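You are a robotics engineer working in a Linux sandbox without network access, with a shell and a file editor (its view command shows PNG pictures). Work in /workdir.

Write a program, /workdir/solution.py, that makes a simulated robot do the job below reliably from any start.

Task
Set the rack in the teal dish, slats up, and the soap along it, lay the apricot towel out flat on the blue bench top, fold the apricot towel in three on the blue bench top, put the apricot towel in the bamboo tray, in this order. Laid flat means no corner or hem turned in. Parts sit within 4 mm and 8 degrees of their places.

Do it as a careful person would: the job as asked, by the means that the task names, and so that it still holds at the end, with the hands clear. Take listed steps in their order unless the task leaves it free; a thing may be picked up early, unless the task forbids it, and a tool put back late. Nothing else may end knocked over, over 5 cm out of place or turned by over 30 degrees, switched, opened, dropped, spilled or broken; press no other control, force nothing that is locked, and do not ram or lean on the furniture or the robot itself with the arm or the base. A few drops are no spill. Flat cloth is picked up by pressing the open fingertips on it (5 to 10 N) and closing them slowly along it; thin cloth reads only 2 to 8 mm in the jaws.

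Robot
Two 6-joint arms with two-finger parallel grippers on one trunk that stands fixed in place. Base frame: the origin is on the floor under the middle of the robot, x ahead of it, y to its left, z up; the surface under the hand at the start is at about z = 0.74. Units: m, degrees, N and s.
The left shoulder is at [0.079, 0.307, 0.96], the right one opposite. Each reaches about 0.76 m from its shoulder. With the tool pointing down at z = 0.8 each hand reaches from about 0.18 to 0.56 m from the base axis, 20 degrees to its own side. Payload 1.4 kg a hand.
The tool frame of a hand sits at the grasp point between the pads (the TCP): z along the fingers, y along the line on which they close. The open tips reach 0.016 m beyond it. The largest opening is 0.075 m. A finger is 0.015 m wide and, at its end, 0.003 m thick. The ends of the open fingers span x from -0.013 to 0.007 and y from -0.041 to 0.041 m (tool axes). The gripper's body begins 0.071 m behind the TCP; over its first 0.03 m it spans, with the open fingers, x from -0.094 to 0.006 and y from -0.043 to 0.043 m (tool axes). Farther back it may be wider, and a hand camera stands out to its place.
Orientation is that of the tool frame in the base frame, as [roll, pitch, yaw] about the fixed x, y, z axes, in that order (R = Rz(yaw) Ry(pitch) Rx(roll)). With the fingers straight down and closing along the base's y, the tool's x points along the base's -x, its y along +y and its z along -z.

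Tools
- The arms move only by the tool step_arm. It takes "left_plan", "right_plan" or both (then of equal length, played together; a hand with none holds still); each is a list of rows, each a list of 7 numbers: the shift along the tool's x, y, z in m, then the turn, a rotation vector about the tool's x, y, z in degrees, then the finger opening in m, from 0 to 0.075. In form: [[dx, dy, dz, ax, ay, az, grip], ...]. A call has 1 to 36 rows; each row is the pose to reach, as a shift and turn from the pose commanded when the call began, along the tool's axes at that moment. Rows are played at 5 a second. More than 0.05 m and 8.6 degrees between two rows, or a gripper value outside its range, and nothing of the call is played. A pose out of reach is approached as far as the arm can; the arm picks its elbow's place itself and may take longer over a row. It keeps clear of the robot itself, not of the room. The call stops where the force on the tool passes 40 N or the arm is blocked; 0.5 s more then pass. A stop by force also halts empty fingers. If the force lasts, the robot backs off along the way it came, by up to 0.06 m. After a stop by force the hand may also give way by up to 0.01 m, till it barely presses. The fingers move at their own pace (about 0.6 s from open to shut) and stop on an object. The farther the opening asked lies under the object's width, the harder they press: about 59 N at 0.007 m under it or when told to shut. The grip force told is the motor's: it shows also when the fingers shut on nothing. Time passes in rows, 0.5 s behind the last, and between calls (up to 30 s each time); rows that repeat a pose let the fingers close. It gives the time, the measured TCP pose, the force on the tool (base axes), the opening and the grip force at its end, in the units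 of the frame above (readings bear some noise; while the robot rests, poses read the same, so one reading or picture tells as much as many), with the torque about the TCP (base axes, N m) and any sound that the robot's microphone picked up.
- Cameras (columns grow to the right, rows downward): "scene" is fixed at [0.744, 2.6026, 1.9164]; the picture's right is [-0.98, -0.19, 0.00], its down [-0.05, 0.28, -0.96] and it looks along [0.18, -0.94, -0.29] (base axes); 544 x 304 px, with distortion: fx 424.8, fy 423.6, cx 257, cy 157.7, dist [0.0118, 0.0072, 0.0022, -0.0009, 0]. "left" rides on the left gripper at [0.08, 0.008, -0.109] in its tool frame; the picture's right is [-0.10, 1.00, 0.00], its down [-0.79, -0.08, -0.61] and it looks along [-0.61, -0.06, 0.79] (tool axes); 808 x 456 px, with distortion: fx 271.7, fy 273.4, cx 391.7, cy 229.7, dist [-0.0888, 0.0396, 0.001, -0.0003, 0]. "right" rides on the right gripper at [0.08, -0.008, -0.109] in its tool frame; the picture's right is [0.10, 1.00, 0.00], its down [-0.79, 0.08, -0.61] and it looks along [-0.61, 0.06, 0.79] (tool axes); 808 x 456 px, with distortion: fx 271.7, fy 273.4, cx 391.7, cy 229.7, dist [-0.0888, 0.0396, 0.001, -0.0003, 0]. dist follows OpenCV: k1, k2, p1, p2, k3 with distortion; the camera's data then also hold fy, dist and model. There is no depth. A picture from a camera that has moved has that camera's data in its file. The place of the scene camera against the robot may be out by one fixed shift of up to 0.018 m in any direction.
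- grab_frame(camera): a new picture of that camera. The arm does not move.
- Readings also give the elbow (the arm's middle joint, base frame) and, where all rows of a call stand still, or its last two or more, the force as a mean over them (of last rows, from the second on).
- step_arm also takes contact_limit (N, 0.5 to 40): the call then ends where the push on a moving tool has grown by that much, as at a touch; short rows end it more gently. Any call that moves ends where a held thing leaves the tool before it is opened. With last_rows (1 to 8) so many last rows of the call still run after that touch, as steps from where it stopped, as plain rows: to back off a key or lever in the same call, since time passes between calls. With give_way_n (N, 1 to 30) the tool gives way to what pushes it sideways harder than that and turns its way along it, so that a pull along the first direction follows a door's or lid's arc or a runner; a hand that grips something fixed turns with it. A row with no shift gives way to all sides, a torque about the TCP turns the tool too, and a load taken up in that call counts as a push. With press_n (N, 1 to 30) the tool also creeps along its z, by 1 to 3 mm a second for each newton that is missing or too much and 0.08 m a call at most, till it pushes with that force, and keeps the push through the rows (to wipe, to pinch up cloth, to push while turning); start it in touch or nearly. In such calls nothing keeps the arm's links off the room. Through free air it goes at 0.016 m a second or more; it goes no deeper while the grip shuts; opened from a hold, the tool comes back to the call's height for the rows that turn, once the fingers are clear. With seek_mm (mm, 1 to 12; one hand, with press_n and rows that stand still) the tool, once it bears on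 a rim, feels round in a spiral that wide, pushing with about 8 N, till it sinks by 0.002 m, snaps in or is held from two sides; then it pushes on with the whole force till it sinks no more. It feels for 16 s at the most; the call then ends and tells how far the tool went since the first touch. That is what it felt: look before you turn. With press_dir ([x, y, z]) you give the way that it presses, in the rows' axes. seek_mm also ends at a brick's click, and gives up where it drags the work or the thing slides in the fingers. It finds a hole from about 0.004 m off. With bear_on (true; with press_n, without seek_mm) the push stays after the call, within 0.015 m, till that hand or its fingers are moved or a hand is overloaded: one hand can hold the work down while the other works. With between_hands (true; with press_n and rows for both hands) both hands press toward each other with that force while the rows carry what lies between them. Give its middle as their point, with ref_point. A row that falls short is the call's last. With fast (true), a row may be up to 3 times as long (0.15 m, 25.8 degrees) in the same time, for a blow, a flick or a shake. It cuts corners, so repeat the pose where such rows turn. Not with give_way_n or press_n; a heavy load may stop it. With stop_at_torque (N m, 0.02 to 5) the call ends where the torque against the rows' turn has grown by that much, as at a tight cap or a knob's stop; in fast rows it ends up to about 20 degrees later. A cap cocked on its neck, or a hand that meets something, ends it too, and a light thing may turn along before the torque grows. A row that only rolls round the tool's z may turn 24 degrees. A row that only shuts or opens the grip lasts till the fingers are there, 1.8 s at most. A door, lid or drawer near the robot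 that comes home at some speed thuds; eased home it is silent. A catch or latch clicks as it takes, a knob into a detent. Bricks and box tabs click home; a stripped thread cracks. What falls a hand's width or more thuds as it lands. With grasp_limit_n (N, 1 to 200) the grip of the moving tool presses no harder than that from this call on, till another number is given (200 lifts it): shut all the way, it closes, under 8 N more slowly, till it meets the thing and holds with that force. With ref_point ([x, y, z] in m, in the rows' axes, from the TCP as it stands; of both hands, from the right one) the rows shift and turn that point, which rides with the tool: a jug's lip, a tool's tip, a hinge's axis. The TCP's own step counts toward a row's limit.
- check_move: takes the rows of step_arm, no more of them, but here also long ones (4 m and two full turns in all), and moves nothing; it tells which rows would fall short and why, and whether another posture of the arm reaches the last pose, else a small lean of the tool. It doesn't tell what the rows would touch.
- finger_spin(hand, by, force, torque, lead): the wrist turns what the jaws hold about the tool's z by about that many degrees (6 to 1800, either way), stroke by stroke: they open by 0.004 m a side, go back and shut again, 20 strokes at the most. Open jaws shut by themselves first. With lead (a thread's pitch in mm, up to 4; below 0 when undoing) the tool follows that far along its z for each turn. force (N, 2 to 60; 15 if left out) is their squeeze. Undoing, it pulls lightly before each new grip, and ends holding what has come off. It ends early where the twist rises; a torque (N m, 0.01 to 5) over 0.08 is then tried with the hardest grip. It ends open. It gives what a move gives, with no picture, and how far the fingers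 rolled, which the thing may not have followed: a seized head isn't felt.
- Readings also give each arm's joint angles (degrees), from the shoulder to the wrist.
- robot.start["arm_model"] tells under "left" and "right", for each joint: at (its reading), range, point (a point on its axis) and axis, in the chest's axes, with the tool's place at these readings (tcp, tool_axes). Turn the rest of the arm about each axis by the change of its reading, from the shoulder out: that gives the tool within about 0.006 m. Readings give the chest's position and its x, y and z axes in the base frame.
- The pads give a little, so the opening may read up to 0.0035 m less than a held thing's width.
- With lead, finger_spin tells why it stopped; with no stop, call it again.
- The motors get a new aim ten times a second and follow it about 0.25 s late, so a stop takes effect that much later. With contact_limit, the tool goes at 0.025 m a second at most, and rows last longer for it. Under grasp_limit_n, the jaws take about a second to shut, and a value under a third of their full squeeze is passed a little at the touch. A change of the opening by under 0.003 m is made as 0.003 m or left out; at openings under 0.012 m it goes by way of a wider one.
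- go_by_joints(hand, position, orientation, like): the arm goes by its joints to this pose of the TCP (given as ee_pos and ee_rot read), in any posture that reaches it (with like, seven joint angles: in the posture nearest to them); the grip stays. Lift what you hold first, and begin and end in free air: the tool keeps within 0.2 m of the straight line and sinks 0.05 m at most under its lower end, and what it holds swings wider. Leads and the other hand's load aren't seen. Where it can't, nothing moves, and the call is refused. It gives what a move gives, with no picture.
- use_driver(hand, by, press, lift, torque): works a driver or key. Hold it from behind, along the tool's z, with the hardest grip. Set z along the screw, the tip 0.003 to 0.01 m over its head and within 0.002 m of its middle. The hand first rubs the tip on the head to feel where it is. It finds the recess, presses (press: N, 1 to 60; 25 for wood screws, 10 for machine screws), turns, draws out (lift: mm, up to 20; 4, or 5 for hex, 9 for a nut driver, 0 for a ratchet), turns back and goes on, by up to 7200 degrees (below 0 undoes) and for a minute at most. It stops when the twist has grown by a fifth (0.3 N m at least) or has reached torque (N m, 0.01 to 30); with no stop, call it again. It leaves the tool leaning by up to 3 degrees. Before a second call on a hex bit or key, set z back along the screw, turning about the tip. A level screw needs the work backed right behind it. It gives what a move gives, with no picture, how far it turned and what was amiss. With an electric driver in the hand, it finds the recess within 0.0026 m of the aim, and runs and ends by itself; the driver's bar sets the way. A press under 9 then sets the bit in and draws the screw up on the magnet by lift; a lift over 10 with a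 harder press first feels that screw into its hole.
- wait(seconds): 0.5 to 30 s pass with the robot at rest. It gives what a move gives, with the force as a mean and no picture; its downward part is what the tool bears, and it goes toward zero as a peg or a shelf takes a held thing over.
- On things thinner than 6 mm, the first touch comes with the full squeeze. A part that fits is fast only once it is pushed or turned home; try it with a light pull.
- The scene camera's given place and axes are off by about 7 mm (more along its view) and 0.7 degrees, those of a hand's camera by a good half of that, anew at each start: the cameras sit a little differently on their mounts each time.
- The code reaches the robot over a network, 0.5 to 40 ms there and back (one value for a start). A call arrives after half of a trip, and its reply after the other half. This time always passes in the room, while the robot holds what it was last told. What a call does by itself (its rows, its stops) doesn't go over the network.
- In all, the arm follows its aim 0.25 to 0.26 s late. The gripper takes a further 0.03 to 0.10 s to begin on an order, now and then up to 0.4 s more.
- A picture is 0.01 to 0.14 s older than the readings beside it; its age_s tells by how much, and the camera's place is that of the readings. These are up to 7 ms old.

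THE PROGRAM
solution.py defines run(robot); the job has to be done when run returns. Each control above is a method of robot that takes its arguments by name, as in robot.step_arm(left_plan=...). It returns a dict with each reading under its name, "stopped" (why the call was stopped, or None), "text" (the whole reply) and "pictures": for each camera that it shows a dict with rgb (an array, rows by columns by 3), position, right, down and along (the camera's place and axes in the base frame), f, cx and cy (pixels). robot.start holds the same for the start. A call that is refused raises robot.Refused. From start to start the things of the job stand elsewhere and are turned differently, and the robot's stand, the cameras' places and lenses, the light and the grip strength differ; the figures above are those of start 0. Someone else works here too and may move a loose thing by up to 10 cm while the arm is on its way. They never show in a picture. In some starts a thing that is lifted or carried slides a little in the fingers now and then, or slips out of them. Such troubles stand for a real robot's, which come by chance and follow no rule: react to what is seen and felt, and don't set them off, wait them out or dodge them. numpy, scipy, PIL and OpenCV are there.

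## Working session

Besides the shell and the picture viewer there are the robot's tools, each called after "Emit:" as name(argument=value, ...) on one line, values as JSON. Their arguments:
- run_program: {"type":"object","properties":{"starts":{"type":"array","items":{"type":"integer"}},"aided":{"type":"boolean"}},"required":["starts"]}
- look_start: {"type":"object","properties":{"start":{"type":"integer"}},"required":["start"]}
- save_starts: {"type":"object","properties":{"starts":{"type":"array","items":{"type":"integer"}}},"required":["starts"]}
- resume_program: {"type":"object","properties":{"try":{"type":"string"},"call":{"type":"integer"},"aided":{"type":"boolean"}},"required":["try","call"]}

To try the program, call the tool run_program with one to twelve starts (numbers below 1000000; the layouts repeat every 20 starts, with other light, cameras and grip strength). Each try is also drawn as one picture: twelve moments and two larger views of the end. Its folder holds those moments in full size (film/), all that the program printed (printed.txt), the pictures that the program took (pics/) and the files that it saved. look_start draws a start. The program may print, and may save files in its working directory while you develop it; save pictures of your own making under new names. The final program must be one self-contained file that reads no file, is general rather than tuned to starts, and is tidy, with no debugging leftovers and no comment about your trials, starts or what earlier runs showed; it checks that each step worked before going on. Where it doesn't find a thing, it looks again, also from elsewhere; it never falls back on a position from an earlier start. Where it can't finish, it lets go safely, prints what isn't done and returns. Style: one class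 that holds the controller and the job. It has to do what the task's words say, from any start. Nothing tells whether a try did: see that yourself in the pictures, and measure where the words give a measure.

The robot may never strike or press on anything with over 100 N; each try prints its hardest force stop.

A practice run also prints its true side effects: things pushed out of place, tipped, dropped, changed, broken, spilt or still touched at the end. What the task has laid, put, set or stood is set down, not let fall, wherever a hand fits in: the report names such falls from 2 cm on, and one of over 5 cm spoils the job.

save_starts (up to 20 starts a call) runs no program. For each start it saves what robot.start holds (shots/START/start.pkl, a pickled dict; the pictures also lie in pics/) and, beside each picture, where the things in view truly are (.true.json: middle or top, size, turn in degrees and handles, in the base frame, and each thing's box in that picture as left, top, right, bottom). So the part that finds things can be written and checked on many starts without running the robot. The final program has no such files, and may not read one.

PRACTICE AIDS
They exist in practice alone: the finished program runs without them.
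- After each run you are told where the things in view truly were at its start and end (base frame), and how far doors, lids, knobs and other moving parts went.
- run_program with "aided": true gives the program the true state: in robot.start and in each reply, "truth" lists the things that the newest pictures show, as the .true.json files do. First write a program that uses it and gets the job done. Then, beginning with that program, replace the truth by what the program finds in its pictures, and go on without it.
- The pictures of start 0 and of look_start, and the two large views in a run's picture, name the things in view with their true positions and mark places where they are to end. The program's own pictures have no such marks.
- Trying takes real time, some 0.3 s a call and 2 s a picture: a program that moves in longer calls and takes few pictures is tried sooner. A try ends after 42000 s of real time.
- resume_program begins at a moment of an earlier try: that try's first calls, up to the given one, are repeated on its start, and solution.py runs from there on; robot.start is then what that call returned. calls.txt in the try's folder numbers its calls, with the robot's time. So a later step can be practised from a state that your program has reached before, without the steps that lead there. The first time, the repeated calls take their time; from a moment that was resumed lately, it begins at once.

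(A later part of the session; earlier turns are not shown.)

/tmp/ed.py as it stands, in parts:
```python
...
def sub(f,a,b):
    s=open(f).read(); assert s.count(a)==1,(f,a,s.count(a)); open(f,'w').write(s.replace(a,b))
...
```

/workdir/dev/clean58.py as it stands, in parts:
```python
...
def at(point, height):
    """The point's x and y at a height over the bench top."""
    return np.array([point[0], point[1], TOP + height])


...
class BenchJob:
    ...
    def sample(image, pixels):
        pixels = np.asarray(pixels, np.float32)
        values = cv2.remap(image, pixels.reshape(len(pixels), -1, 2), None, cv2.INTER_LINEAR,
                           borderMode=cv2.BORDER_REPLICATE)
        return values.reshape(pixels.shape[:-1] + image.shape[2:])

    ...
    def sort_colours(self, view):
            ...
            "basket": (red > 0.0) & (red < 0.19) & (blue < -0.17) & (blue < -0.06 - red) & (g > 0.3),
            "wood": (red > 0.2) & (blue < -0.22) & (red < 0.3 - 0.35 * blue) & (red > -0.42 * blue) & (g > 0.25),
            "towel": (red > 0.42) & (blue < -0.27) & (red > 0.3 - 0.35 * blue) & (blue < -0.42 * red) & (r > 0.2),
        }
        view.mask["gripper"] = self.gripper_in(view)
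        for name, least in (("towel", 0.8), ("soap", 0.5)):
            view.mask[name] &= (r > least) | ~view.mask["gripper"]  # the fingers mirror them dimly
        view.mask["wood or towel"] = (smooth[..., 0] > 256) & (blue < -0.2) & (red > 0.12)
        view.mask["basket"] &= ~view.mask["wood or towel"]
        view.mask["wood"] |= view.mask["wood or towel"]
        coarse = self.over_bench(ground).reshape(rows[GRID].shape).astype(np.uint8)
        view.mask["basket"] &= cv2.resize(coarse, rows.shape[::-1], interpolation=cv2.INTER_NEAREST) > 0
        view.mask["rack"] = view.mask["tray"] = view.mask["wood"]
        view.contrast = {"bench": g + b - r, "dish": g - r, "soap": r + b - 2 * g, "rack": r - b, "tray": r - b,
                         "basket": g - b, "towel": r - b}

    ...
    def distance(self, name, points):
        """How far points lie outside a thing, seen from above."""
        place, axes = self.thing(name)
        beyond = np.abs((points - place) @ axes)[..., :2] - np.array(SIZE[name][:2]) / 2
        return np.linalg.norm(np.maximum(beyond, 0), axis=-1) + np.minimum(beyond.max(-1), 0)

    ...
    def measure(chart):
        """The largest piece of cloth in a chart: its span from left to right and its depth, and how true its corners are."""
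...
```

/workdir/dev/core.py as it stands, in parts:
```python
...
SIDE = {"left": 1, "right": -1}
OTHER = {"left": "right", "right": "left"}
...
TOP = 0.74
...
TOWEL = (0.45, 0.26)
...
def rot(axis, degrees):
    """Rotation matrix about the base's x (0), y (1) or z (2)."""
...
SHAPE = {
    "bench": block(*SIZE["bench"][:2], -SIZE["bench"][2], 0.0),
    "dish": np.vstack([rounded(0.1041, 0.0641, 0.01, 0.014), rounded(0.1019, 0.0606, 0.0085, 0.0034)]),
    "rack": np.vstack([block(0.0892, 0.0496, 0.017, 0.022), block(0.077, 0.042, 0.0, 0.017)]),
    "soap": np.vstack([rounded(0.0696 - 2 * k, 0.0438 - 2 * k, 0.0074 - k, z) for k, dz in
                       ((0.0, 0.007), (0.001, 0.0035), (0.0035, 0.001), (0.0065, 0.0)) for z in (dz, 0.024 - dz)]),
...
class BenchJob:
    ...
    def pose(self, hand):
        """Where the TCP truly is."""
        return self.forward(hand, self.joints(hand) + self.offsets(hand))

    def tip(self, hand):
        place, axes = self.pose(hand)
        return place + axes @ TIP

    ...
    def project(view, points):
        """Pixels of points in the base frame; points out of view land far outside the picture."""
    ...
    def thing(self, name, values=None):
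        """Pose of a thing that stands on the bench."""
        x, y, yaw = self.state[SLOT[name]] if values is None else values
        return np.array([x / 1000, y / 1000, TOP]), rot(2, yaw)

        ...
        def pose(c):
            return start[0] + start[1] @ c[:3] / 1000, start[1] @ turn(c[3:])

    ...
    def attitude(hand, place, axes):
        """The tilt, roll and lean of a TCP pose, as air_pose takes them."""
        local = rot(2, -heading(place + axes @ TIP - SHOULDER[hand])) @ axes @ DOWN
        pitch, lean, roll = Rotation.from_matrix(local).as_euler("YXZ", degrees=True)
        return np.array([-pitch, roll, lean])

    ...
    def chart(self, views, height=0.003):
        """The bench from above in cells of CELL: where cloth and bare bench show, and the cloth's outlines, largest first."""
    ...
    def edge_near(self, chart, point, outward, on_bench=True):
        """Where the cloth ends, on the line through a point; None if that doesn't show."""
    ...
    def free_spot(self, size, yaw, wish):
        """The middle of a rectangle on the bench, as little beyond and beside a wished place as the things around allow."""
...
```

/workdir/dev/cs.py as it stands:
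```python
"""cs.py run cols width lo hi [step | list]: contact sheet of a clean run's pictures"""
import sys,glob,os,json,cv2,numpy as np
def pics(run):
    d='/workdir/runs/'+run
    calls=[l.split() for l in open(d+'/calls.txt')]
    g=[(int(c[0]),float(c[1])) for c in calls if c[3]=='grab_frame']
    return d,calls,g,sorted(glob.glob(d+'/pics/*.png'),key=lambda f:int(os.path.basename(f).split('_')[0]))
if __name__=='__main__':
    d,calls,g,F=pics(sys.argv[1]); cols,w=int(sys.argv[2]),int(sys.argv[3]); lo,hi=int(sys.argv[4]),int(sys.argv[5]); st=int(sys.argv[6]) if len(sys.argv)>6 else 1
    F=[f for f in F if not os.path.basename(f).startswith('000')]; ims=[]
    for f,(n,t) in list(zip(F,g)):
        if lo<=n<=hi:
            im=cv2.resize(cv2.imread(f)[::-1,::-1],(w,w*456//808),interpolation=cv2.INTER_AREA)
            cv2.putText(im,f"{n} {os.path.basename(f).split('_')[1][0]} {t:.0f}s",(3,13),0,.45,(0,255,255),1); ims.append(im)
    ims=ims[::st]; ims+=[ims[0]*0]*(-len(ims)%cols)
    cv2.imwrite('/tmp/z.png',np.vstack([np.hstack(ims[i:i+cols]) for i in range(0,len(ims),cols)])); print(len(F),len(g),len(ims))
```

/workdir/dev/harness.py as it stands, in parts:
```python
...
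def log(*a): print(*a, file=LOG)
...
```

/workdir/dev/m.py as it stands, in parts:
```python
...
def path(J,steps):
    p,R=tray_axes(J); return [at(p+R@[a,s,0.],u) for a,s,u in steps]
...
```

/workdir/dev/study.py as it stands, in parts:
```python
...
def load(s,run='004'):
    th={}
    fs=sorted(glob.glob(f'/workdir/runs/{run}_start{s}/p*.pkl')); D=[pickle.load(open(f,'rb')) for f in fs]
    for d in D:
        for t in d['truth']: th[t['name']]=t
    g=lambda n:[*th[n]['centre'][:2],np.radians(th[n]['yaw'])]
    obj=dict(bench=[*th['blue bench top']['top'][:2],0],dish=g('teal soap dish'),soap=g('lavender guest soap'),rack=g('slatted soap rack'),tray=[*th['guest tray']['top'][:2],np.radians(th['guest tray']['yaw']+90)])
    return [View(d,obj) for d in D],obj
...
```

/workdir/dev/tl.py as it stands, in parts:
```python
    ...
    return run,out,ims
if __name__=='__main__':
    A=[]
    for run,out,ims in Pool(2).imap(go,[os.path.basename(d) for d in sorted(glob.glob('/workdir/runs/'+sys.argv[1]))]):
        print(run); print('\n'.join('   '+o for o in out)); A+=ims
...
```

View /tmp/z_right.png

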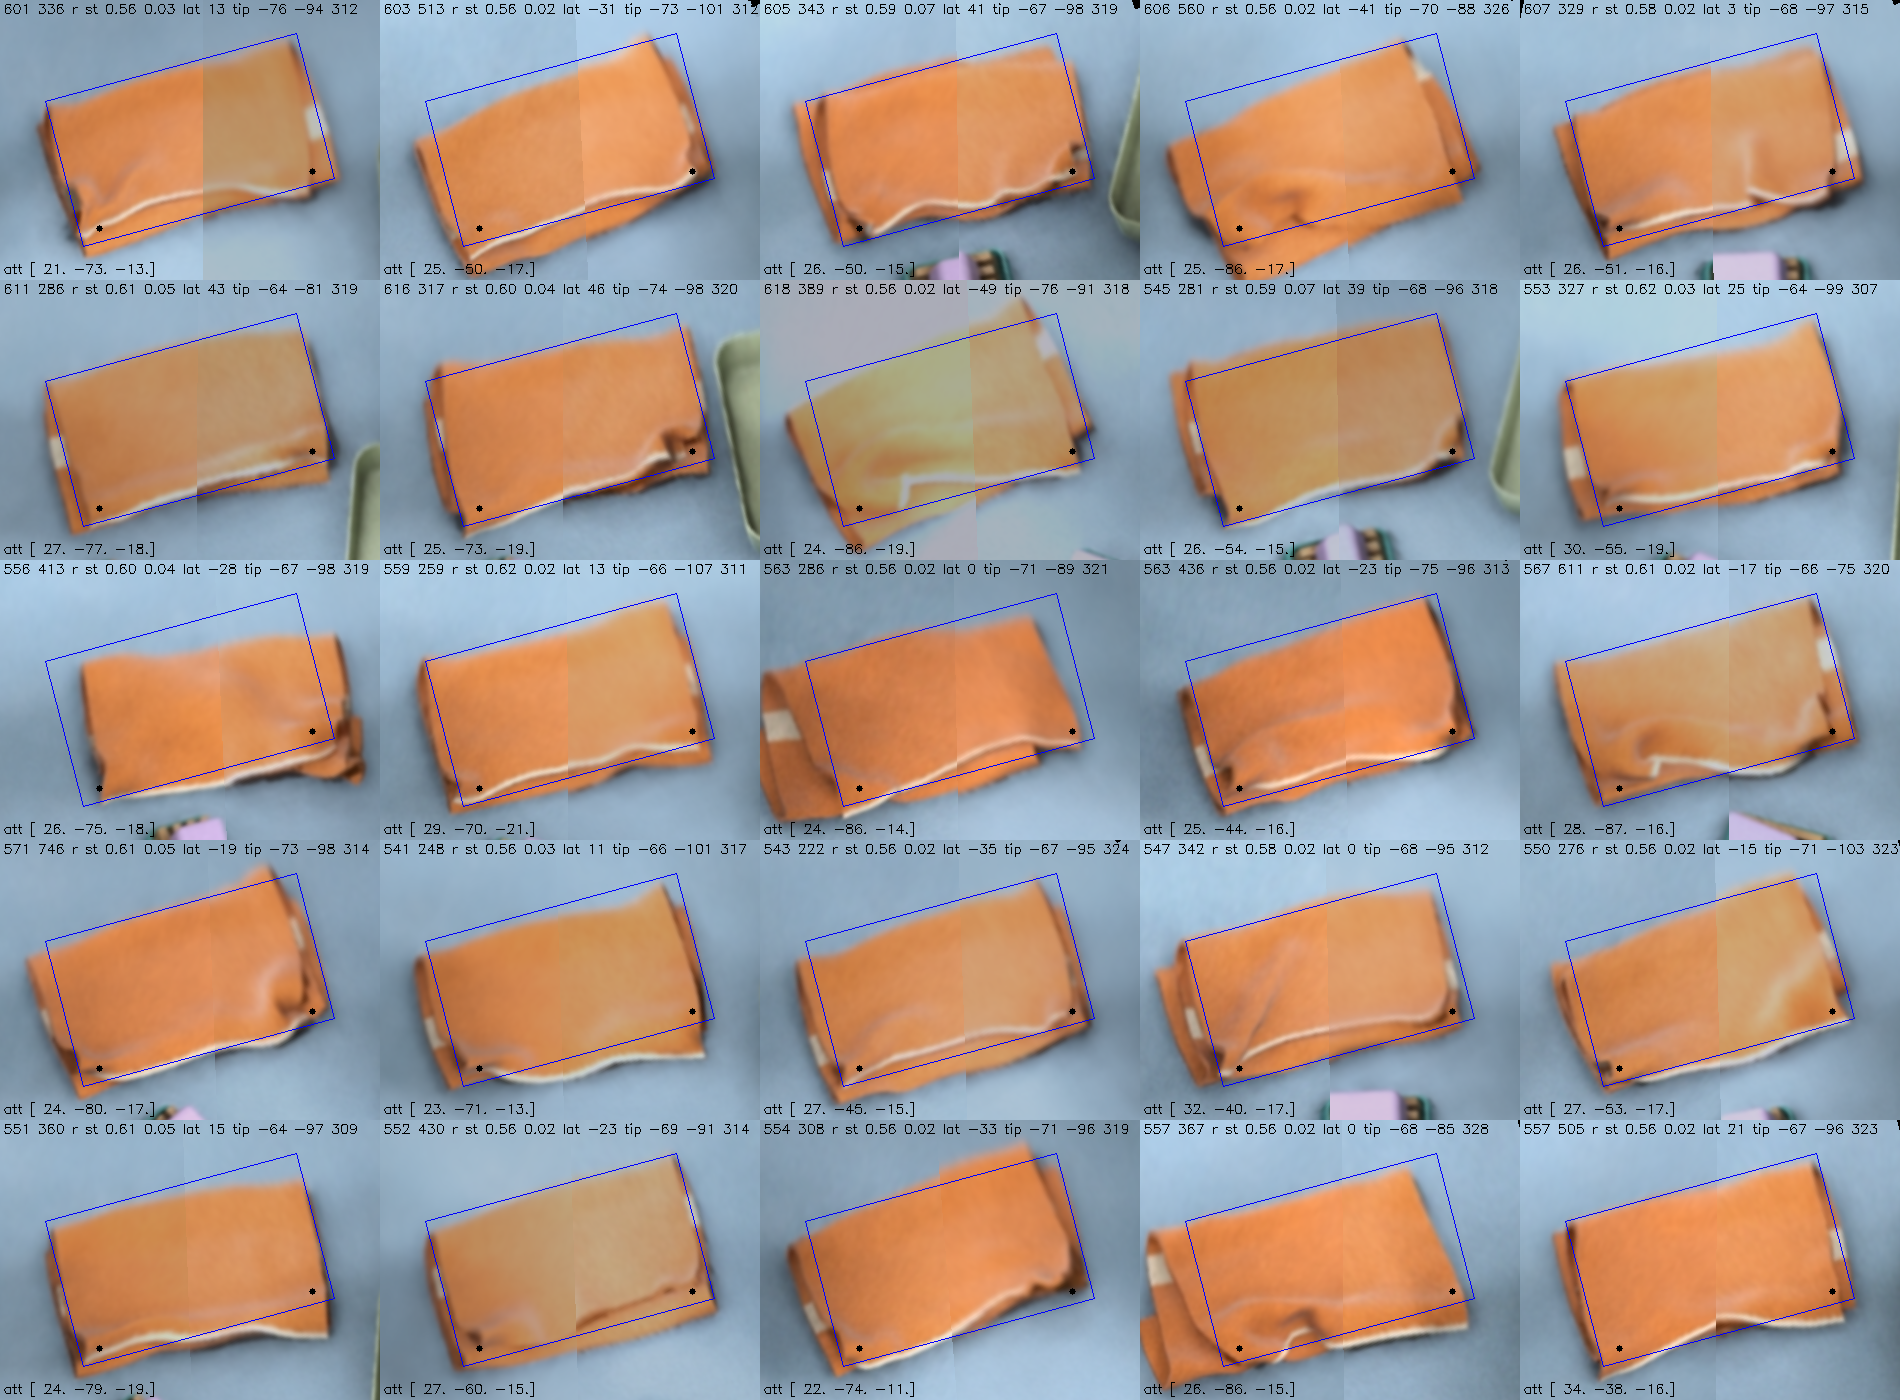

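View /tmp/z_left.png

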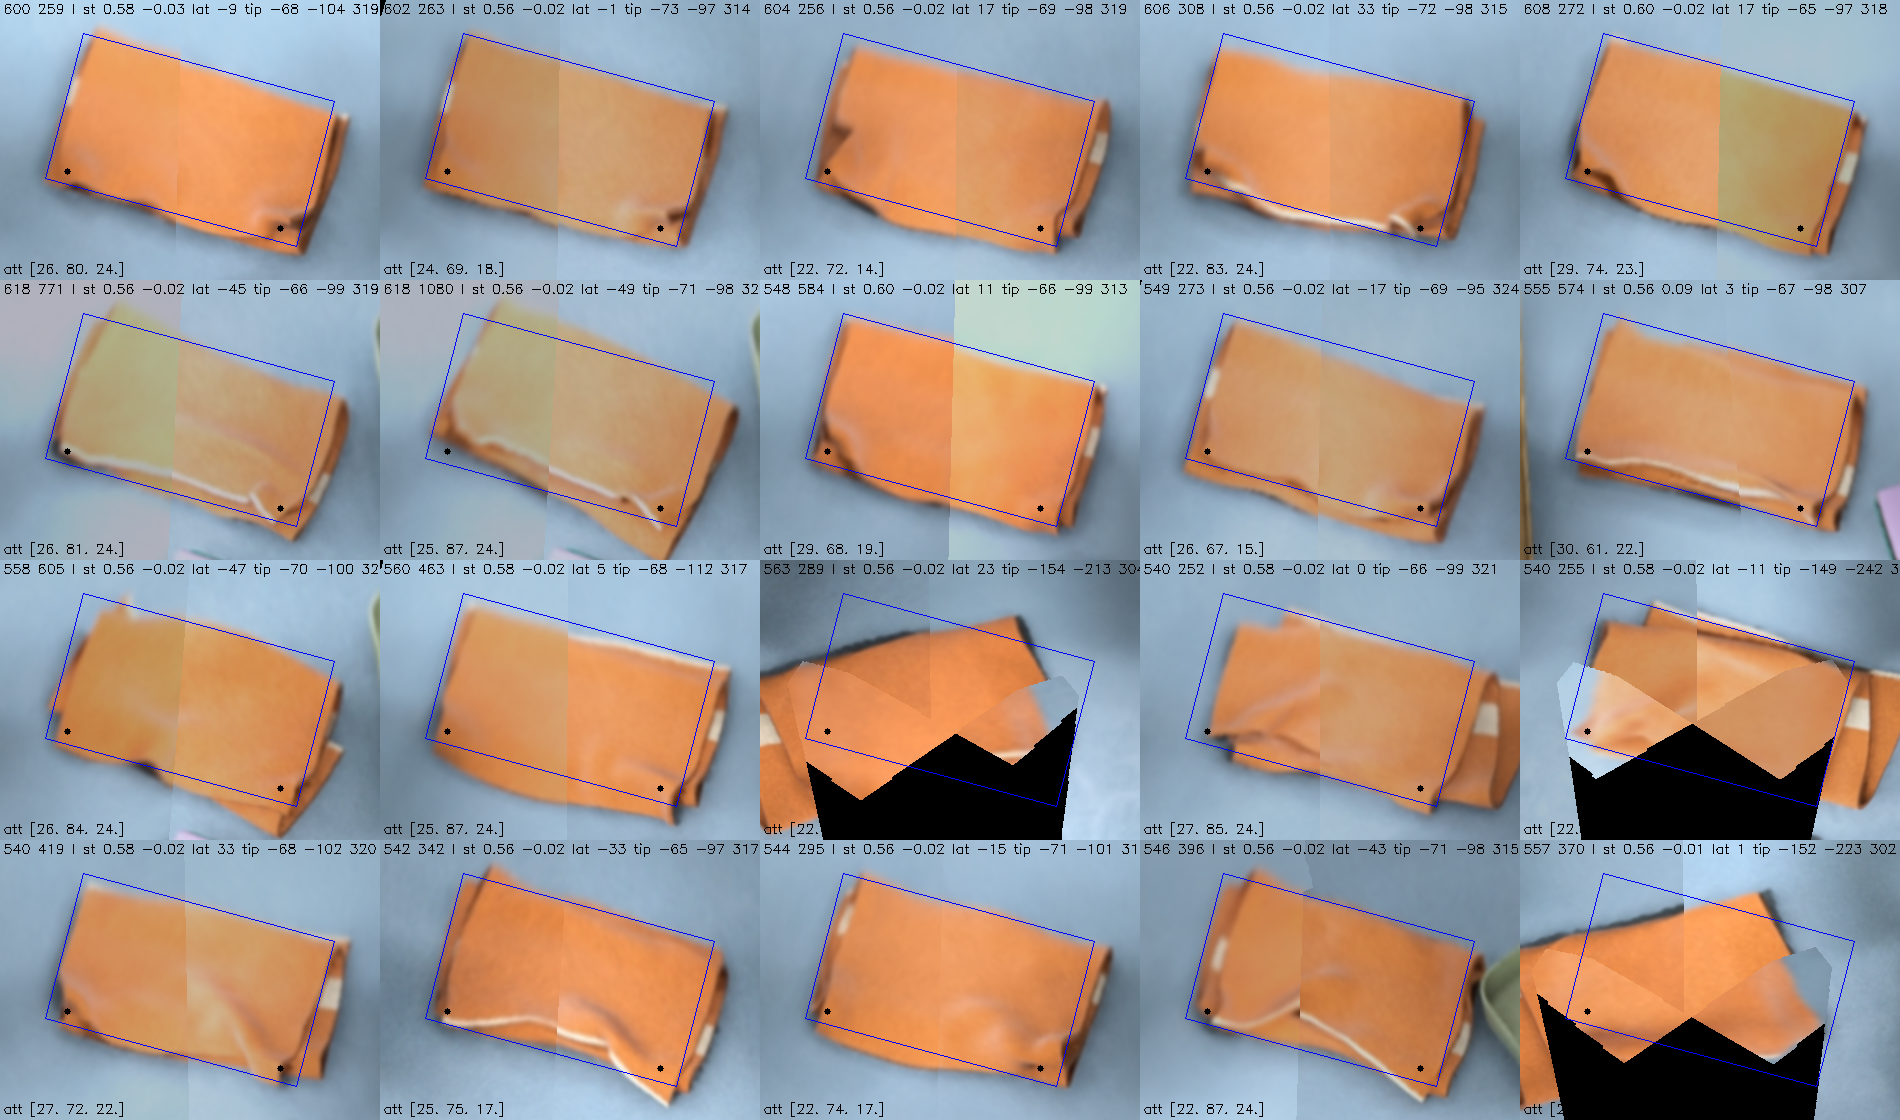

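```bash
cd /workdir/dev; export PYTHONPATH=$PYTHONPATH:.:/tmp; cat > /tmp/o2.py <<'P'
from tl import *
def go(run):
    d,calls,g,F=pics(run); T=dict(g); H={a[0]:os.path.basename(f)[:-4].split('_')[1][0] for a,f in zip(g,F[3:])}; out=[]
    for n in sorted(T):
        if n>100 and [H.get(n+k) for k in (0,1,3,4)]==list('lrlr'):
            prev=max(m for m in T if m<n)
            if not 5<=n-prev<=7: continue
            J0,v0,_=load(run,prev)
            if not .27<J0.tip(v0.hand)[2]-TOP<.36: continue
            L=[load(run,n+k) for k in (0,1,3,4)]; J=L[-1][0]; V=[l[1] for l in L]
            hand=OTHER[v0.hand]; side=SIDE[hand]; skew=-15.*side
            stack=J0.free_spot((TOWEL[0]/3+.02,TOWEL[1]+.02),skew,(.56,-.02*side)); ahead,aside=rot(2,skew)[:,0],side*rot(2,skew)[:,1]
            expected=stack+.015*ahead+TOWEL[1]/2*aside; c0=J0.chart([v0]); edge=J0.edge_near(c0,expected,aside); s0=stack
            if edge is not None: stack=stack+edge-expected
            ch=J.chart(V,.012); e=[]
            for i in(-1,1):
                for j in(-1,1):
                    p=stack+i*.075*ahead+j*.075*aside; q=J.edge_near(ch,p,i*ahead); e.append(np.nan if q is None else (q-p)@ahead*1e3)
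            for j in(-1,1):
                p=stack+j*.13*aside; q=J.edge_near(ch,p,j*aside); e.append(np.nan if q is None else (q-p)@aside*1e3)
            out.append((run,n,prev,side,np.nan if edge is None else (stack-s0)@aside*1e3,abs(J0.attitude(v0.hand,*J0.pose(v0.hand))[1]),*e))
    return out
if __name__=='__main__':
    A=[]
    for o in Pool(2).imap(go,[os.path.basename(d) for p in sys.argv[1:] for d in sorted(glob.glob('/workdir/runs/'+p))]): A+=o
    pickle.dump(A,open('/tmp/o2.pkl','wb'))
    print('side lat roll | near puller, near own, far puller, far own, end puller, end own')
    for a in sorted(A,key=lambda a:(a[3],np.nan_to_num(a[4],nan=-99))): print(a[0],a[1],a[2],a[3],np.array(a[4:]).round())
    for side in(-1,1):
        M=np.array([a[4:] for a in A if a[3]==side]); M=M[~np.isnan(M).any(1)]
        for k,nm in enumerate(('near puller','near own','far puller','far own','end puller','end own')):
            c=np.polyfit(M[:,0],M[:,2+k],1); print(side,nm,'%.2f lat + %.1f'%tuple(c),'sd %.1f -> %.1f'%(M[:,2+k].std(),(M[:,2+k]-np.polyval(c,M[:,0])).std()))
P
python3 /tmp/o2.py '058_*' '052_*' '050_*'
```

```text
side lat roll | near puller, near own, far puller, far own, end puller, end own
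052_start563 286 280 -1 [ nan  86. -13.  -3.   3.  -5.  nan -13.]
050_start547 342 336 -1 [ nan  40.  -1.  -3.   1.   1. -39.  -1.]
050_start557 367 361 -1 [ nan  86. -13. -21.  -1.  -5. -53. -17.]
058_start618 389 383 -1 [-49.  86. -19.  -1.  -5.  19. -21.   3.]
058_start606 560 554 -1 [-41.  86. -43. -19. -19.  -5. -31.   5.]
050_start543 222 216 -1 [-35.  45. -21. -15. -17. -11. -23.   5.]
050_start554 308 302 -1 [-33.  74.  -9.  13.  -1.   9. -27.   5.]
058_start603 513 507 -1 [-31.  50. -27.  -9. -21.  -7. -23.   5.]
052_start556 413 407 -1 [-28.  75.  -2. -21. -13. -29.  19.  31.]
052_start563 436 430 -1 [-23.  44. -11.  -7. -11.  -1. -17.   7.]
050_start552 430 424 -1 [-23.  60. -15. -17.  -7.   1. -13.   5.]
052_start571 746 740 -1 [-19.  80.  -7.  -7.  -3.   7. -23.   9.]
052_start567 611 605 -1 [-17.  87.   1.  -5.   1.  -1. -17.   7.]
050_start550 276 270 -1 [-15.  53.  -5.  -5. -15.  -1. -23.  -1.]
058_start607 329 323 -1 [  3.  51. -11. -15.  -3.  -1. -17.  11.]
050_start541 248 242 -1 [ 11.  71. -11. -23.  -5. -15. -25.   5.]
058_start601 336 330 -1 [ 13.  73.  -9.  -5.  -1.  -1. -13.   9.]
052_start559 259 253 -1 [ 13.  70.  -9. -11.  -3.  -7. -19.   7.]
050_start551 360 354 -1 [ 15.  79.  -9. -25.  -7. -21. -13.   7.]
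050_start557 505 499 -1 [ 21.  38.  -5. -13.   3.  -3. -17.   5.]
052_start553 327 321 -1 [ 25.  55.  -3. -13.  -1. -11. -25.   3.]
052_start545 281 275 -1 [ 39.  54.  -1.  -1.  21.   7. -23.   5.]
058_start605 343 337 -1 [ 41.  50.   3.  -5.  13.   5. -19.   9.]
058_start611 286 280 -1 [ 43.  77.   1. -11.   1.  -7. -17.   7.]
058_start616 317 311 -1 [ 46.  73.  -7. -11.   5.  -9. -17.   5.]
050_start540 252 246 1 [ nan  85.  -5.  -9.   1. -12.  nan -17.]
058_start618 1080 1074 1 [-49.  87. -25.  15.   3.  27. -29.   1.]
052_start558 605 599 1 [-47.  84. -25.  -9.  -9.  -3. -23.   3.]
058_start618 771 765 1 [-45.  81. -11.   5.  -9.  11. -25.   5.]
050_start546 396 390 1 [-43.  87.  -5.  -1.   3.   5. -23.   7.]
050_start542 342 336 1 [-33.  75.  -3.   1.   5.   5. -27.   5.]
052_start549 273 267 1 [-17.  67. -23. -11. -15.  -9. -19.   3.]
050_start544 295 289 1 [-15.  74.  -3.  -9.   3.   5. -19.   9.]
058_start600 259 253 1 [ -9.  80. -13.  -5.  -7.   1. -19.   5.]
058_start602 263 257 1 [ -1.  69.  -9.  -9.  -3.  -5. -17.   7.]
052_start555 574 568 1 [  3.  61.  -1.  -5.   3.  -3. -23.   1.]
052_start560 463 457 1 [  5.  87. -21. -21.  -1.  -7. -25.   3.]
052_start548 584 578 1 [ 11.  68. -13.  -7.   3.   3. -19.   5.]
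058_start604 256 250 1 [ 17.  72. -15. -11.   1.  -5. -23.   5.]
058_start608 272 266 1 [ 17.  74. -13.  -7.  -3.  -3. -19.   3.]
050_start540 419 413 1 [ 33.  72.  -1.  -7.   7.  -3. -23.   1.]
058_start606 308 302 1 [ 33.  83.  -3. -13.  -3. -15. -19.   9.]
-1 near puller 0.22 lat + -9.5 sd 10.2 -> 8.0
-1 near own -0.03 lat + -10.3 sd 8.3 -> 8.3
-1 far puller 0.24 lat + -3.5 sd 9.7 -> 6.6
-1 far own -0.05 lat + -3.8 sd 10.2 -> 10.0
-1 end puller 0.00 lat + -18.4 sd 9.4 -> 9.4
-1 end own -0.01 lat + 7.0 sd 5.8 -> 5.8
1 near puller 0.11 lat + -10.5 sd 8.3 -> 7.7
1 near own -0.18 lat + -7.5 sd 7.9 -> 6.2
1 far puller 0.05 lat + -0.9 sd 5.9 -> 5.7
1 far own -0.23 lat + -1.7 sd 9.3 -> 6.9
1 end puller 0.06 lat + -21.5 sd 3.3 -> 2.9
1 end own 0.00 lat + 4.5 sd 2.5 -> 2.5
```

```bash
cd /workdir/dev; cat build.sh; cat harness.py; cat g_common.py; cat m_wedge.py; cat full.py; cat ed.py
```

```text
#!/bin/bash
# build.sh [harness main file]  -> ../solution.py ; always writes core.py
cd /workdir/dev
cat part[0-9]*.py > core.py
if [ -n "$1" ]; then cat core.py harness.py $1 > ../solution.py; else cp core.py ../solution.py; fi
python3 -c "import ast;ast.parse(open('/workdir/solution.py').read())"


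# ======================= development harness (not part of the final program) =======================
import re, os, sys, pickle, time, traceback
sys.path.insert(0, '/workdir/dev')
import overlay
np.set_printoptions(precision=3, suppress=True, linewidth=200)
START = int(os.getcwd().split('start')[-1]) if 'start' in os.getcwd() else 0
LOG = open('log.txt', 'w', buffering=1)
def log(*a): print(*a, file=LOG)
class Spy:
    def __init__(s, robot, n=0):
        s.r = robot; s.start = robot.start; s.Refused = robot.Refused; s.n = n; s.job = None; s.truth = {}; s.t0 = time.time(); s.time = 0
        for t in robot.start.get('truth', []): s.truth[t['name']] = t
    def __getattr__(s, name):
        f = getattr(s.r, name)
        def g(**k):
            s.save(); r = f(**k); s.n += 1; s.time = r.get('time_s', s.time)
            for t in r.get('truth', []): s.truth[t['name']] = t
            who = '<'.join(fr.name for fr in traceback.extract_stack()[-2:-7:-1] if fr.name not in ('step', 'follow', 'look', 'run', 'main', '<module>'))
            if name == 'step_arm':
                hs = [h for h in HANDS if h + '_plan' in k]; s.job.reading.update(r)
                log(s.n, '%.1f' % s.time, who, len(k[hs[0] + '_plan']), *[f"{h[0].upper()}{(s.job.tip(h) - [0, 0, TOP]).round(3)} w{r[h + '_gripper_width']:.4f} F{r[h + '_wrist_force']}" for h in hs], (r['stopped'] or '')[:90], *[x[:200] for x in r['text'].splitlines() if re.search('short|reach|clear of|itself', x)][:1])
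            return r
        return g
    def save(s):
        d = {k: v for k, v in s.job.__dict__.items() if k != 'robot'}
        d['reading'] = {k: v for k, v in d['reading'].items() if k not in ('pictures', 'text')}
        os.makedirs('st', exist_ok=True); pickle.dump(d, open(f'st/{s.n}.pkl', 'wb'))
class Dev(BenchJob):
    def look(s, hand):
        before = {k: pickle.loads(pickle.dumps(v)) for k, v in s.__dict__.items() if k not in ('robot', 'reading')}
        before['reading'] = {k: v for k, v in s.reading.items() if k not in ('pictures', 'text')}
        v = super().look(hand); n = s.robot.n
        pickle.dump(dict(pic=v.picture, cam=hand, job=before, truth=dict(s.robot.truth)), open(f'p{n:03d}_{hand}.pkl', 'wb'))
        t = s.towel_truth()
        log(n, 'look', hand, sorted(v.seen - {'bench'}))
        return v
    def report(s, tag, name, pose):
        d = s.thing('dish'); e = pose[0] + pose[1][:, 2] * SIZE[name][2] / 2 - d[0] - [0, 0, .008]
        log('   ', tag, name, 'est', (e * 1e3).round(1), round(wrap(heading(pose[1][:, 0]) - heading(d[1][:, 0]), 180), 1), round(np.degrees(np.arccos(min(1, pose[1][2, 2])))), 'true', s.true_off(name, 'dish'))
    def held_pose(s, v, name, held):
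        h = super().held_pose(v, name, held); s.report('held' if h is not held else 'NOT SEEN held', name, (v.tool[0] + v.tool[1] @ h[0], v.tool[1] @ h[1])); return h
    def part_seen(s, v, name):
        p = super().part_seen(v, name)
        if p is not None and np.linalg.norm(p[0] - s.thing('dish')[0]) < .05: s.report('seen', name, p)
        return p
    def shift(s):
        return np.r_[s.thing('dish')[0][:2] - s.robot.truth['teal soap dish']['centre'][:2], 0]
    def corners(s): return np.array(s.towel_truth()['own_corners']) + s.shift()
    def say(s, tag):
        t = s.towel_truth(); log('  ##', tag, t['own_corners'], t['lies_open'], t['top_z'])
    def note(s, tag, *x):
        K = s.corners() - [0, 0, TOP]; t = s.towel_truth()
        def nm(p): d = np.linalg.norm(K + [0, 0, TOP] - p, axis=1); return 'ABCD'[d.argmin()] + '%d' % (d.min() * 1e3)
        if tag in ('corners', 'again'): log('  ##', tag, [(c[0][:2].round(3).tolist(), round(c[1]), round(float(c[2]), 3), nm(c[0])) for c in x[0]])
        elif tag[:7] == 'inspect':
            w = x[0]; d = lambda a, b: int(np.linalg.norm(K[a] - K[b]) * 1e3)
            log('  ##', tag, s.robot.n, w and 'mid %s yaw %d span %.3f depth %.3f ext %s area %.4f diag %.3f flat %s' % (w.middle[:2].round(3), heading(w.ahead), w.span, w.depth, w.extent.round(3), w.area, w.diagonal, s.lies_flat(w)),
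                'TRUE', t['lies_open'], 'top', int((t['top_z'] - TOP) * 1e3), 'diag', d(0, 2), d(1, 3), (K * 1e3).round().astype(int).tolist(), {k: v for k, v in t.items() if k not in ('name', 'centre', 'corners', 'own_corners', 'top_z', 'lies_open', 'box')} or '')
        elif tag == 'first':
            st, ah, asd, e = x; log('  ## first', s.robot.n, 'seen', e and round(e * 1e3), 'TRUE low corners (ahead, aside)', [(round((k - st) @ ah * 1e3), round((k - st) @ asd * 1e3), round(k[2] * 1e3)) for k in sorted(K, key=lambda k: k[2])[:2]])
        elif tag == 'fresh': log('  ##', tag, (x[0] - [0, 0, TOP]).round(3), nm(x[0]), *x[1:])
        else: log('  ##', tag, s.robot.n, *x, *[h[0].upper() + nm(s.tip(h)) for h in HANDS if s.has_cloth(h)], (K * 1e3).round().astype(int).tolist(), *(['box', ((np.array(t['corners']) + s.shift())[:, :2] * 1e3).round().astype(int).tolist(), 'top', int((t['top_z'] - TOP) * 1e3)] if tag in ('stroke', 'down', 'hanging') else []), t['lies_open'])
        if tag == 'round' and s.robot.time > s.LIMIT: raise RuntimeError('time')
        for h in s.SNAP.get(tag, ()):
            pic = s.robot.grab_frame(camera=h)['pictures'][h]; pickle.dump(dict(pic=pic), open(f'p{s.robot.n:03d}_{tag.replace(" ", "")}.pkl', 'wb'))
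    LIMIT, SNAP = 1e9, {}
    def towel_truth(s): return s.robot.truth.get('apricot towel')
    def true_off(s, a, b):
        T = s.robot.truth; N = dict(dish='teal soap dish', rack='slatted soap rack', soap='lavender guest soap')
        if N[a] not in T or N[b] not in T: return None
        A, B = T[N[a]], T[N[b]]
        return '%s %d %d' % (((np.array(A['centre']) - B['centre']) * 1e3).round().astype(int), wrap(A['yaw'] - B['yaw'], 180), A['tilt'])
def begin(robot, resume=None):
    """resume=(try, call): take the job's state from that try"""
    spy = Spy(robot, resume[1] if resume else 0)
    if resume:
        J = Dev.__new__(Dev); J.__dict__.update(pickle.load(open(f'/workdir/runs/{resume[0]}/st/{resume[1]}.pkl', 'rb'))); J.robot = spy
    else:
        J = Dev(spy)
    spy.job = J
    return J
def done(J):
    J.robot.save(); t=J.towel_truth(); print(J.robot.n,'w',J.width('left'),J.width('right'),'sim',J.robot.time,'real', round(time.time() - J.robot.t0))
def grab(J,h,pt,along=None,op=0.05,force=7,pile=.008):
    o=J.pinch_pose(h,at(pt,0),along); log('  pinch pose',h,pt,along,o and (round(heading(o[1][:,1])-90),round(np.degrees(np.arccos(-o[1][2,2])))))
    if o is None: raise RuntimeError('no pinch pose')
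    p,R=o
    J.rise([h],0.09); J.follow({h:[(p+[0,0,.09],R,op),(p+[0,0,.05],R,op)]},hold=1); J.look(h)
    ok=J.pinch(h,p,R,op,force,pile); J.look(h); J.say('pinched %s %.4f'%(ok,J.width(h))); return ok
def prep(J):
    J.survey(); J.park(['left'])
    if 'basket' not in J.found: J.find('basket','right')
    if 'tray' not in J.found: J.find('tray','left')
def near(J,h):
    K=J.corners(); d=np.linalg.norm(K-J.tip(h),axis=1); return 'ABCD'[d.argmin()]+' %.3f'%d.min()
def run(robot):
    J = begin(robot,('054_start567',39)); h='right'
    def rep(t): J.look(h); log('  ##',t,J.true_off('rack','dish'),J.robot.truth['teal soap dish']['centre'],J.robot.truth['teal soap dish']['yaw'],J.reading['right_grasp_force'],J.width(h))
    place,axes=J.pose(h)
    J.set_grip([h],.06,3); J.set_grip([h],.06,2); J.set_grip([h],0.,4); rep('shut')
    J.settle(h,place+[0,0,.003],axes,.001,3); rep('lift')
    tip=J.tip(h)
    for k in range(2):
        J.follow({h:[(tip-axes@rot(1,a)@TIP,axes@rot(1,a),None) for a in (7,-7,0)]},hold=1); rep('rock')
    J.set_grip([h],0.,6,grasp_limit_n=200); rep('squeeze')
    J.set_grip([h],.06,3); rep('open')
    print(open('log.txt').read()[-2500:])
def run(robot):
    J = begin(robot); J.LIMIT=1100
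    for name in ('fold','put_in_tray','check_parts','seat'):
        def wrap_(f,name):
            def g(*a):
                r=f(*a); log('  ##',name.upper(),J.robot.n,round(J.robot.time),bool(r),J.true_off('rack','dish'),'|',J.true_off('soap','dish')); return r
            return g
        setattr(Dev,name,wrap_(getattr(Dev,name),name))
    try: J.run()
    except Exception: print(traceback.format_exc()[-600:])
    print('steps',J.steps_done); done(J)
    if START%20 in (3,6) and J.steps_done==5:
      try:
        q=np.array([10.,62.,5.,60.,90.,0.]); p,R=J.forward('right',q)
        r=J.robot.go_by_joints(hand='right',position=p.tolist(),like=np.insert(q,2,0.).tolist(),orientation=Rotation.from_matrix(R).as_euler('xyz',degrees=True).tolist())
        J.reading.update(r); log('ELBOW',p,r['right_joint angles']); J.park(HANDS); log('ELBOW',J.reading['right_joint angles'])
      except Exception: log('ELBOW',traceback.format_exc()[-400:])
import re
def sub(f,a,b):
    s=open(f).read(); assert s.count(a)==1,(f,a,s.count(a)); open(f,'w').write(s.replace(a,b))
def cut(f,name,new):
    s=open(f).read(); m=re.search(r'    (@staticmethod\n    )?def %s\(.*?(?=\n    (@staticmethod|def |# ---)|\Z)'%name,s,re.S); assert m,name
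    open(f,'w').write(s[:m.start()]+new.strip('\n')+'\n'+s[m.end():])
```

```bash
cd /workdir/dev; export PYTHONPATH=$PYTHONPATH:.:/tmp; cat > /tmp/k1.py <<'P'
from tl import *
import json
def trays(run):
    d,calls,g,F=pics(run); N=[a[0] for a in g]; last=-9; out=[]
    pos={a[0]:(json.load(open(f[:-3]+'json'))['position'],'left' in f) for a,f in zip(g,F[3:])}
    for n in N:
        if n>100 and n-last>8 and all(n+k in pos and pos[n+k][1] and pos[n+k][0][1]>.25 and pos[n+k][0][2]>1.0 for k in (0,2,4)):
            J,v,_=load(run,n)
            if v.tool[0][1]<.25 or abs(J.tip('left')[2]-TOP-.23)>.03 or np.linalg.norm((J.tip('left')-J.thing('tray')[0])[:2])>.26: continue
            if run.endswith('608') and n==249: continue
            last=n; out.append((run,n))
    return out
if __name__=='__main__':
    A=sum(Pool(2).map(trays,[os.path.basename(d) for p in sys.argv[1:] for d in sorted(glob.glob('/workdir/runs/'+p))]),[]); print(len(A),A); pickle.dump(A,open('/tmp/trays.pkl','wb'))
P
python3 /tmp/k1.py '058_*' '052_*' '050_*'
cat > /tmp/k2.py <<'P'
from tl import *
def go(a):
    run,n=a; J,v,_=load(run,n+4); r,g,b=np.moveaxis(v.relative,2,0); blue=np.log(b/g); clip=v.mask['wood or towel']&~v.mask['towel']
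    J0,v0,_=load(run,max(m for m,_ in pics(run)[2] if m<n-14)) if 0 else (0,0,0)
    wood=v.mask['wood']&~v.mask['towel']&~clip; hull=cv2.convexHull(J.project(v,SHAPE['tray']@J.thing('tray')[1].T+J.thing('tray')[0]).astype(np.int32)); ins=cv2.fillConvexPoly(np.zeros(blue.shape,np.uint8),hull,1)>0
    far=cv2.dilate(v.mask['towel'].astype(np.uint8),np.ones((9,9),np.uint8))==0
    p=lambda m:np.percentile(blue[m],[1,50,99]).round(2).tolist() if m.sum()>50 else None
    return run,n,'towel',p(v.mask['towel']&ins),'wood',p(wood&ins&far),'clip',int((clip&ins).sum()),p(clip&ins)
for o in Pool(2).imap(go,pickle.load(open('/tmp/trays.pkl','rb'))): print(*o)
P
python3 /tmp/k2.py
```

```text
38 [('058_start600', 282), ('058_start601', 359), ('058_start602', 290), ('058_start603', 537), ('058_start604', 283), ('058_start605', 367), ('058_start606', 331), ('058_start606', 584), ('058_start607', 352), ('058_start608', 303), ('058_start611', 309), ('058_start616', 340), ('058_start618', 413), ('058_start618', 794), ('058_start618', 1103), ('052_start545', 305), ('052_start548', 611), ('052_start549', 300), ('052_start553', 354), ('052_start556', 437), ('052_start558', 628), ('052_start559', 282), ('052_start560', 490), ('052_start563', 460), ('052_start567', 635), ('052_start571', 770), ('050_start540', 446), ('050_start541', 271), ('050_start542', 365), ('050_start543', 246), ('050_start544', 322), ('050_start546', 423), ('050_start547', 365), ('050_start550', 300), ('050_start551', 384), ('050_start552', 454), ('050_start554', 332), ('050_start557', 528)]
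058_start600 282 towel [-0.78, -0.73, -0.44] wood [-0.61, -0.47, -0.24] clip 0 None
058_start601 359 towel [-0.78, -0.72, -0.42] wood [-0.65, -0.49, -0.24] clip 405 [-0.43, -0.24, -0.2]
058_start602 290 towel [-0.8, -0.75, -0.44] wood [-0.67, -0.45, -0.25] clip 0 None
058_start603 537 towel [-0.81, -0.77, -0.43] wood [-0.66, -0.48, -0.24] clip 0 None
058_start604 283 towel [-0.76, -0.72, -0.44] wood [-0.64, -0.45, -0.24] clip 0 None
058_start605 367 towel [-0.77, -0.73, -0.42] wood [-0.6, -0.47, -0.24] clip 542 [-0.39, -0.24, -0.21]
058_start606 331 towel [-0.8, -0.76, -0.48] wood [-0.64, -0.46, -0.25] clip 213 [-0.47, -0.28, -0.21]
058_start606 584 towel [-0.82, -0.76, -0.46] wood [-0.63, -0.49, -0.24] clip 0 None
058_start607 352 towel [-0.78, -0.74, -0.42] wood [-0.64, -0.47, -0.23] clip 0 None
058_start608 303 towel [-0.79, -0.74, -0.45] wood [-0.66, -0.48, -0.24] clip 40 None
058_start611 309 towel [-0.79, -0.74, -0.44] wood [-0.65, -0.48, -0.23] clip 0 None
058_start616 340 towel [-0.78, -0.73, -0.42] wood [-0.65, -0.47, -0.24] clip 0 None
058_start618 413 towel [-0.78, -0.73, -0.41] wood [-0.61, -0.47, -0.25] clip 7466 [-0.77, -0.68, -0.22]
058_start618 794 towel [-0.77, -0.73, -0.42] wood [-0.61, -0.46, -0.25] clip 10995 [-0.76, -0.69, -0.21]
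058_start618 1103 towel [-0.77, -0.73, -0.41] wood [-0.61, -0.46, -0.24] clip 13642 [-0.77, -0.7, -0.22]
052_start545 305 towel [-0.77, -0.71, -0.44] wood [-0.65, -0.49, -0.24] clip 18595 [-0.73, -0.66, -0.24]
052_start548 611 towel [-0.76, -0.73, -0.45] wood [-0.62, -0.47, -0.24] clip 0 None
052_start549 300 towel [-0.76, -0.68, -0.47] wood [-0.64, -0.44, -0.25] clip 32 None
052_start553 354 towel [-0.77, -0.73, -0.4] wood [-0.62, -0.46, -0.24] clip 0 None
052_start556 437 towel [-0.79, -0.75, -0.46] wood [-0.65, -0.48, -0.24] clip 6 None
052_start558 628 towel [-0.77, -0.7, -0.4] wood [-0.63, -0.46, -0.24] clip 614 [-0.73, -0.59, -0.39]
052_start559 282 towel [-0.79, -0.74, -0.38] wood [-0.65, -0.49, -0.24] clip 0 None
052_start560 490 towel [-0.79, -0.74, -0.45] wood [-0.61, -0.45, -0.24] clip 0 None
052_start563 460 towel [-0.79, -0.74, -0.42] wood [-0.68, -0.46, -0.25] clip 0 None
052_start567 635 towel [-0.81, -0.76, -0.43] wood [-0.66, -0.48, -0.23] clip 141 [-0.29, -0.23, -0.21]
052_start571 770 towel [-0.76, -0.72, -0.41] wood [-0.62, -0.49, -0.23] clip 0 None
050_start540 446 towel [-0.77, -0.73, -0.42] wood [-0.63, -0.47, -0.24] clip 0 None
050_start541 271 towel [-0.78, -0.75, -0.43] wood [-0.64, -0.46, -0.24] clip 0 None
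050_start542 365 towel [-0.83, -0.76, -0.41] wood [-0.69, -0.45, -0.25] clip 0 None
050_start543 246 towel [-0.78, -0.74, -0.41] wood [-0.65, -0.47, -0.24] clip 401 [-0.32, -0.23, -0.2]
050_start544 322 towel [-0.8, -0.74, -0.44] wood [-0.68, -0.47, -0.25] clip 0 None
050_start546 423 towel [-0.79, -0.76, -0.43] wood [-0.66, -0.48, -0.24] clip 599 [-0.41, -0.24, -0.2]
050_start547 365 towel [-0.79, -0.73, -0.4] wood [-0.64, -0.47, -0.24] clip 0 None
050_start550 300 towel [-0.79, -0.73, -0.43] wood [-0.65, -0.48, -0.24] clip 71 [-0.28, -0.22, -0.2]
050_start551 384 towel [-0.76, -0.72, -0.46] wood [-0.63, -0.48, -0.24] clip 447 [-0.4, -0.25, -0.22]
050_start552 454 towel [-0.77, -0.74, -0.48] wood [-0.63, -0.47, -0.24] clip 0 None
050_start554 332 towel [-0.81, -0.76, -0.44] wood [-0.68, -0.47, -0.25] clip 0 None
050_start557 528 towel [-0.81, -0.77, -0.43] wood [-0.67, -0.49, -0.25] clip 0 None
```

```bash
cd /workdir/dev; export PYTHONPATH=$PYTHONPATH:.:/tmp; mkdir -p old58; cp part*.py old58/; python3 - <<'P'
from ed import *
sub('part2_vision.py','''        view.mask["basket"] &= ~view.mask["wood or towel"]
''','''        view.mask["towel"] |= view.mask["wood or towel"] & (blue < -0.56)  # with its red overexposed, it is still yellower than wood
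        view.mask["basket"] &= ~view.mask["wood or towel"]
''')
P
./build.sh; cp clean58.py ../solution.py
cat > /tmp/k3.py <<'P'
from tl import *
def ridges(J,views,f,h):
    out=[]; ims=[]
    long,short=(f.ahead,f.across) if f.depth>f.span else (f.across,f.ahead); L,S=max(f.depth,f.span),min(f.depth,f.span)
    a,b=np.meshgrid(np.arange(-.16,.16,.001),np.arange(-.1,.1,.001),indexing='ij')
    P=at(f.middle,h)+a[...,None]*long+b[...,None]*short
    for v in views:
        px=J.project(v,P.reshape(-1,3)).reshape(*a.shape,2); g=np.log(J.sample(v.relative[...,1],px))
        ok=(J.sample((v.mask['towel']).astype(np.float32),px)>.99)&((px>2)&(px<[805,453])).all(2)&(J.sample(v.mask['gripper'].astype(np.float32),px)<.5)
        inner=(np.abs(a)<L/2-.025)&(np.abs(b)<S/2-.035)&(cv2.erode(ok.astype(np.uint8),np.ones((13,13),np.uint8))>0)
        dark=cv2.GaussianBlur(g,(0,0),6)-cv2.GaussianBlur(g,(0,0),1.5)
        out.append(((dark>.035)&inner).sum()); im=np.clip(128-dark*1200,0,255).astype(np.uint8); im=cv2.cvtColor(im,cv2.COLOR_GRAY2BGR); im[~inner]//=2; im[(dark>.035)&inner]=(0,0,255); ims.append(im)
    return out,ims
def go(a):
    run,n=a; Q=[load(run,n+k) for k in (0,2,4)]; J=Q[-1][0]; V=[q[1] for q in Q]; f=J.measure(J.chart(V,.018))
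    o,ims=ridges(J,V,f,.018); im=np.ascontiguousarray(ims[2]); cv2.putText(im,f'{run[-3:]} {n} {o[0]} {o[1]} {o[2]}',(3,13),0,.45,(0,255,255),1)
    return (run,n,'fill %.3f'%(f.area/f.span/f.depth),'%.3f %.3f'%tuple(sorted((f.span,f.depth))),'outline %.1f'%(1e3*J.distance('tray',np.c_[f.chart.outlines[0],np.zeros(len(f.chart.outlines[0]))]).max()),*o),im
if __name__=='__main__':
    ims=[]
    for o,im in Pool(2).imap(go,pickle.load(open('/tmp/trays.pkl','rb'))): print(*o); ims.append(im)
    ims+=[ims[0]*0]*(-len(ims)%10); cv2.imwrite('/tmp/z.png',np.vstack([np.hstack(ims[i:i+10]) for i in range(0,len(ims),10)]))
P
python3 /tmp/k3.py
```

```text
058_start600 282 fill 0.957 0.153 0.278 outline -12.8 0 24 3
058_start601 359 fill 0.972 0.152 0.280 outline -2.6 0 16 0
058_start602 290 fill 0.929 0.160 0.274 outline -3.3 32 176 45
058_start603 537 fill 0.973 0.155 0.272 outline -16.2 18 6 17
058_start604 283 fill 0.955 0.165 0.264 outline -9.1 2 19 2
058_start605 367 fill 0.950 0.151 0.287 outline -1.9 0 0 0
058_start606 331 fill 0.959 0.154 0.276 outline 23.5 0 0 0
058_start606 584 fill 0.917 0.162 0.286 outline -5.0 616 1921 2423
058_start607 352 fill 0.936 0.164 0.270 outline -14.2 135 138 172
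058_start608 303 fill 0.937 0.164 0.268 outline -4.5 97 103 462
058_start611 309 fill 0.973 0.150 0.274 outline -11.7 0 0 0
058_start616 340 fill 0.984 0.151 0.272 outline -14.4 0 12 0
058_start618 413 fill 0.952 0.161 0.275 outline -14.8 255 873 784
058_start618 794 fill 0.934 0.149 0.275 outline -9.5 0 9 13
058_start618 1103 fill 0.917 0.160 0.275 outline -8.9 0 0 0
052_start545 305 fill 0.947 0.153 0.273 outline -5.5 0 0 0
052_start548 611 fill 0.956 0.162 0.264 outline -3.6 57 60 255
052_start549 300 fill 0.971 0.151 0.271 outline -13.1 0 205 53
052_start553 354 fill 0.935 0.152 0.285 outline -3.2 84 311 152
052_start556 437 fill 0.910 0.160 0.298 outline 7.6 0 45 68
052_start558 628 fill 0.889 0.166 0.258 outline -3.4 0 0 8
052_start559 282 fill 0.938 0.160 0.274 outline -16.6 0 206 38
052_start560 490 fill 0.940 0.166 0.270 outline -11.5 120 164 191
052_start563 460 fill 0.960 0.154 0.277 outline -2.8 6 53 129
052_start567 635 fill 0.955 0.158 0.274 outline -9.8 22 1 0
052_start571 770 fill 0.932 0.169 0.273 outline -12.1 0 15 2
050_start540 446 fill 0.938 0.155 0.279 outline -10.4 0 0 0
050_start541 271 fill 0.964 0.159 0.280 outline 1.1 0 0 0
050_start542 365 fill 0.931 0.156 0.282 outline -1.6 169 266 246
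050_start543 246 fill 0.968 0.153 0.273 outline -15.6 0 0 0
050_start544 322 fill 0.944 0.167 0.271 outline -15.2 0 1 0
050_start546 423 fill 0.952 0.149 0.288 outline -17.7 0 0 2
050_start547 365 fill 0.970 0.151 0.283 outline -3.2 3 4 0
050_start550 300 fill 0.945 0.157 0.270 outline -0.8 0 107 22
050_start551 384 fill 0.961 0.159 0.269 outline -8.2 0 0 0
050_start552 454 fill 0.956 0.163 0.277 outline -2.6 0 0 0
050_start554 332 fill 0.962 0.157 0.277 outline -3.2 0 58 81
050_start557 528 fill 0.974 0.153 0.276 outline -13.4 0 0 0
```

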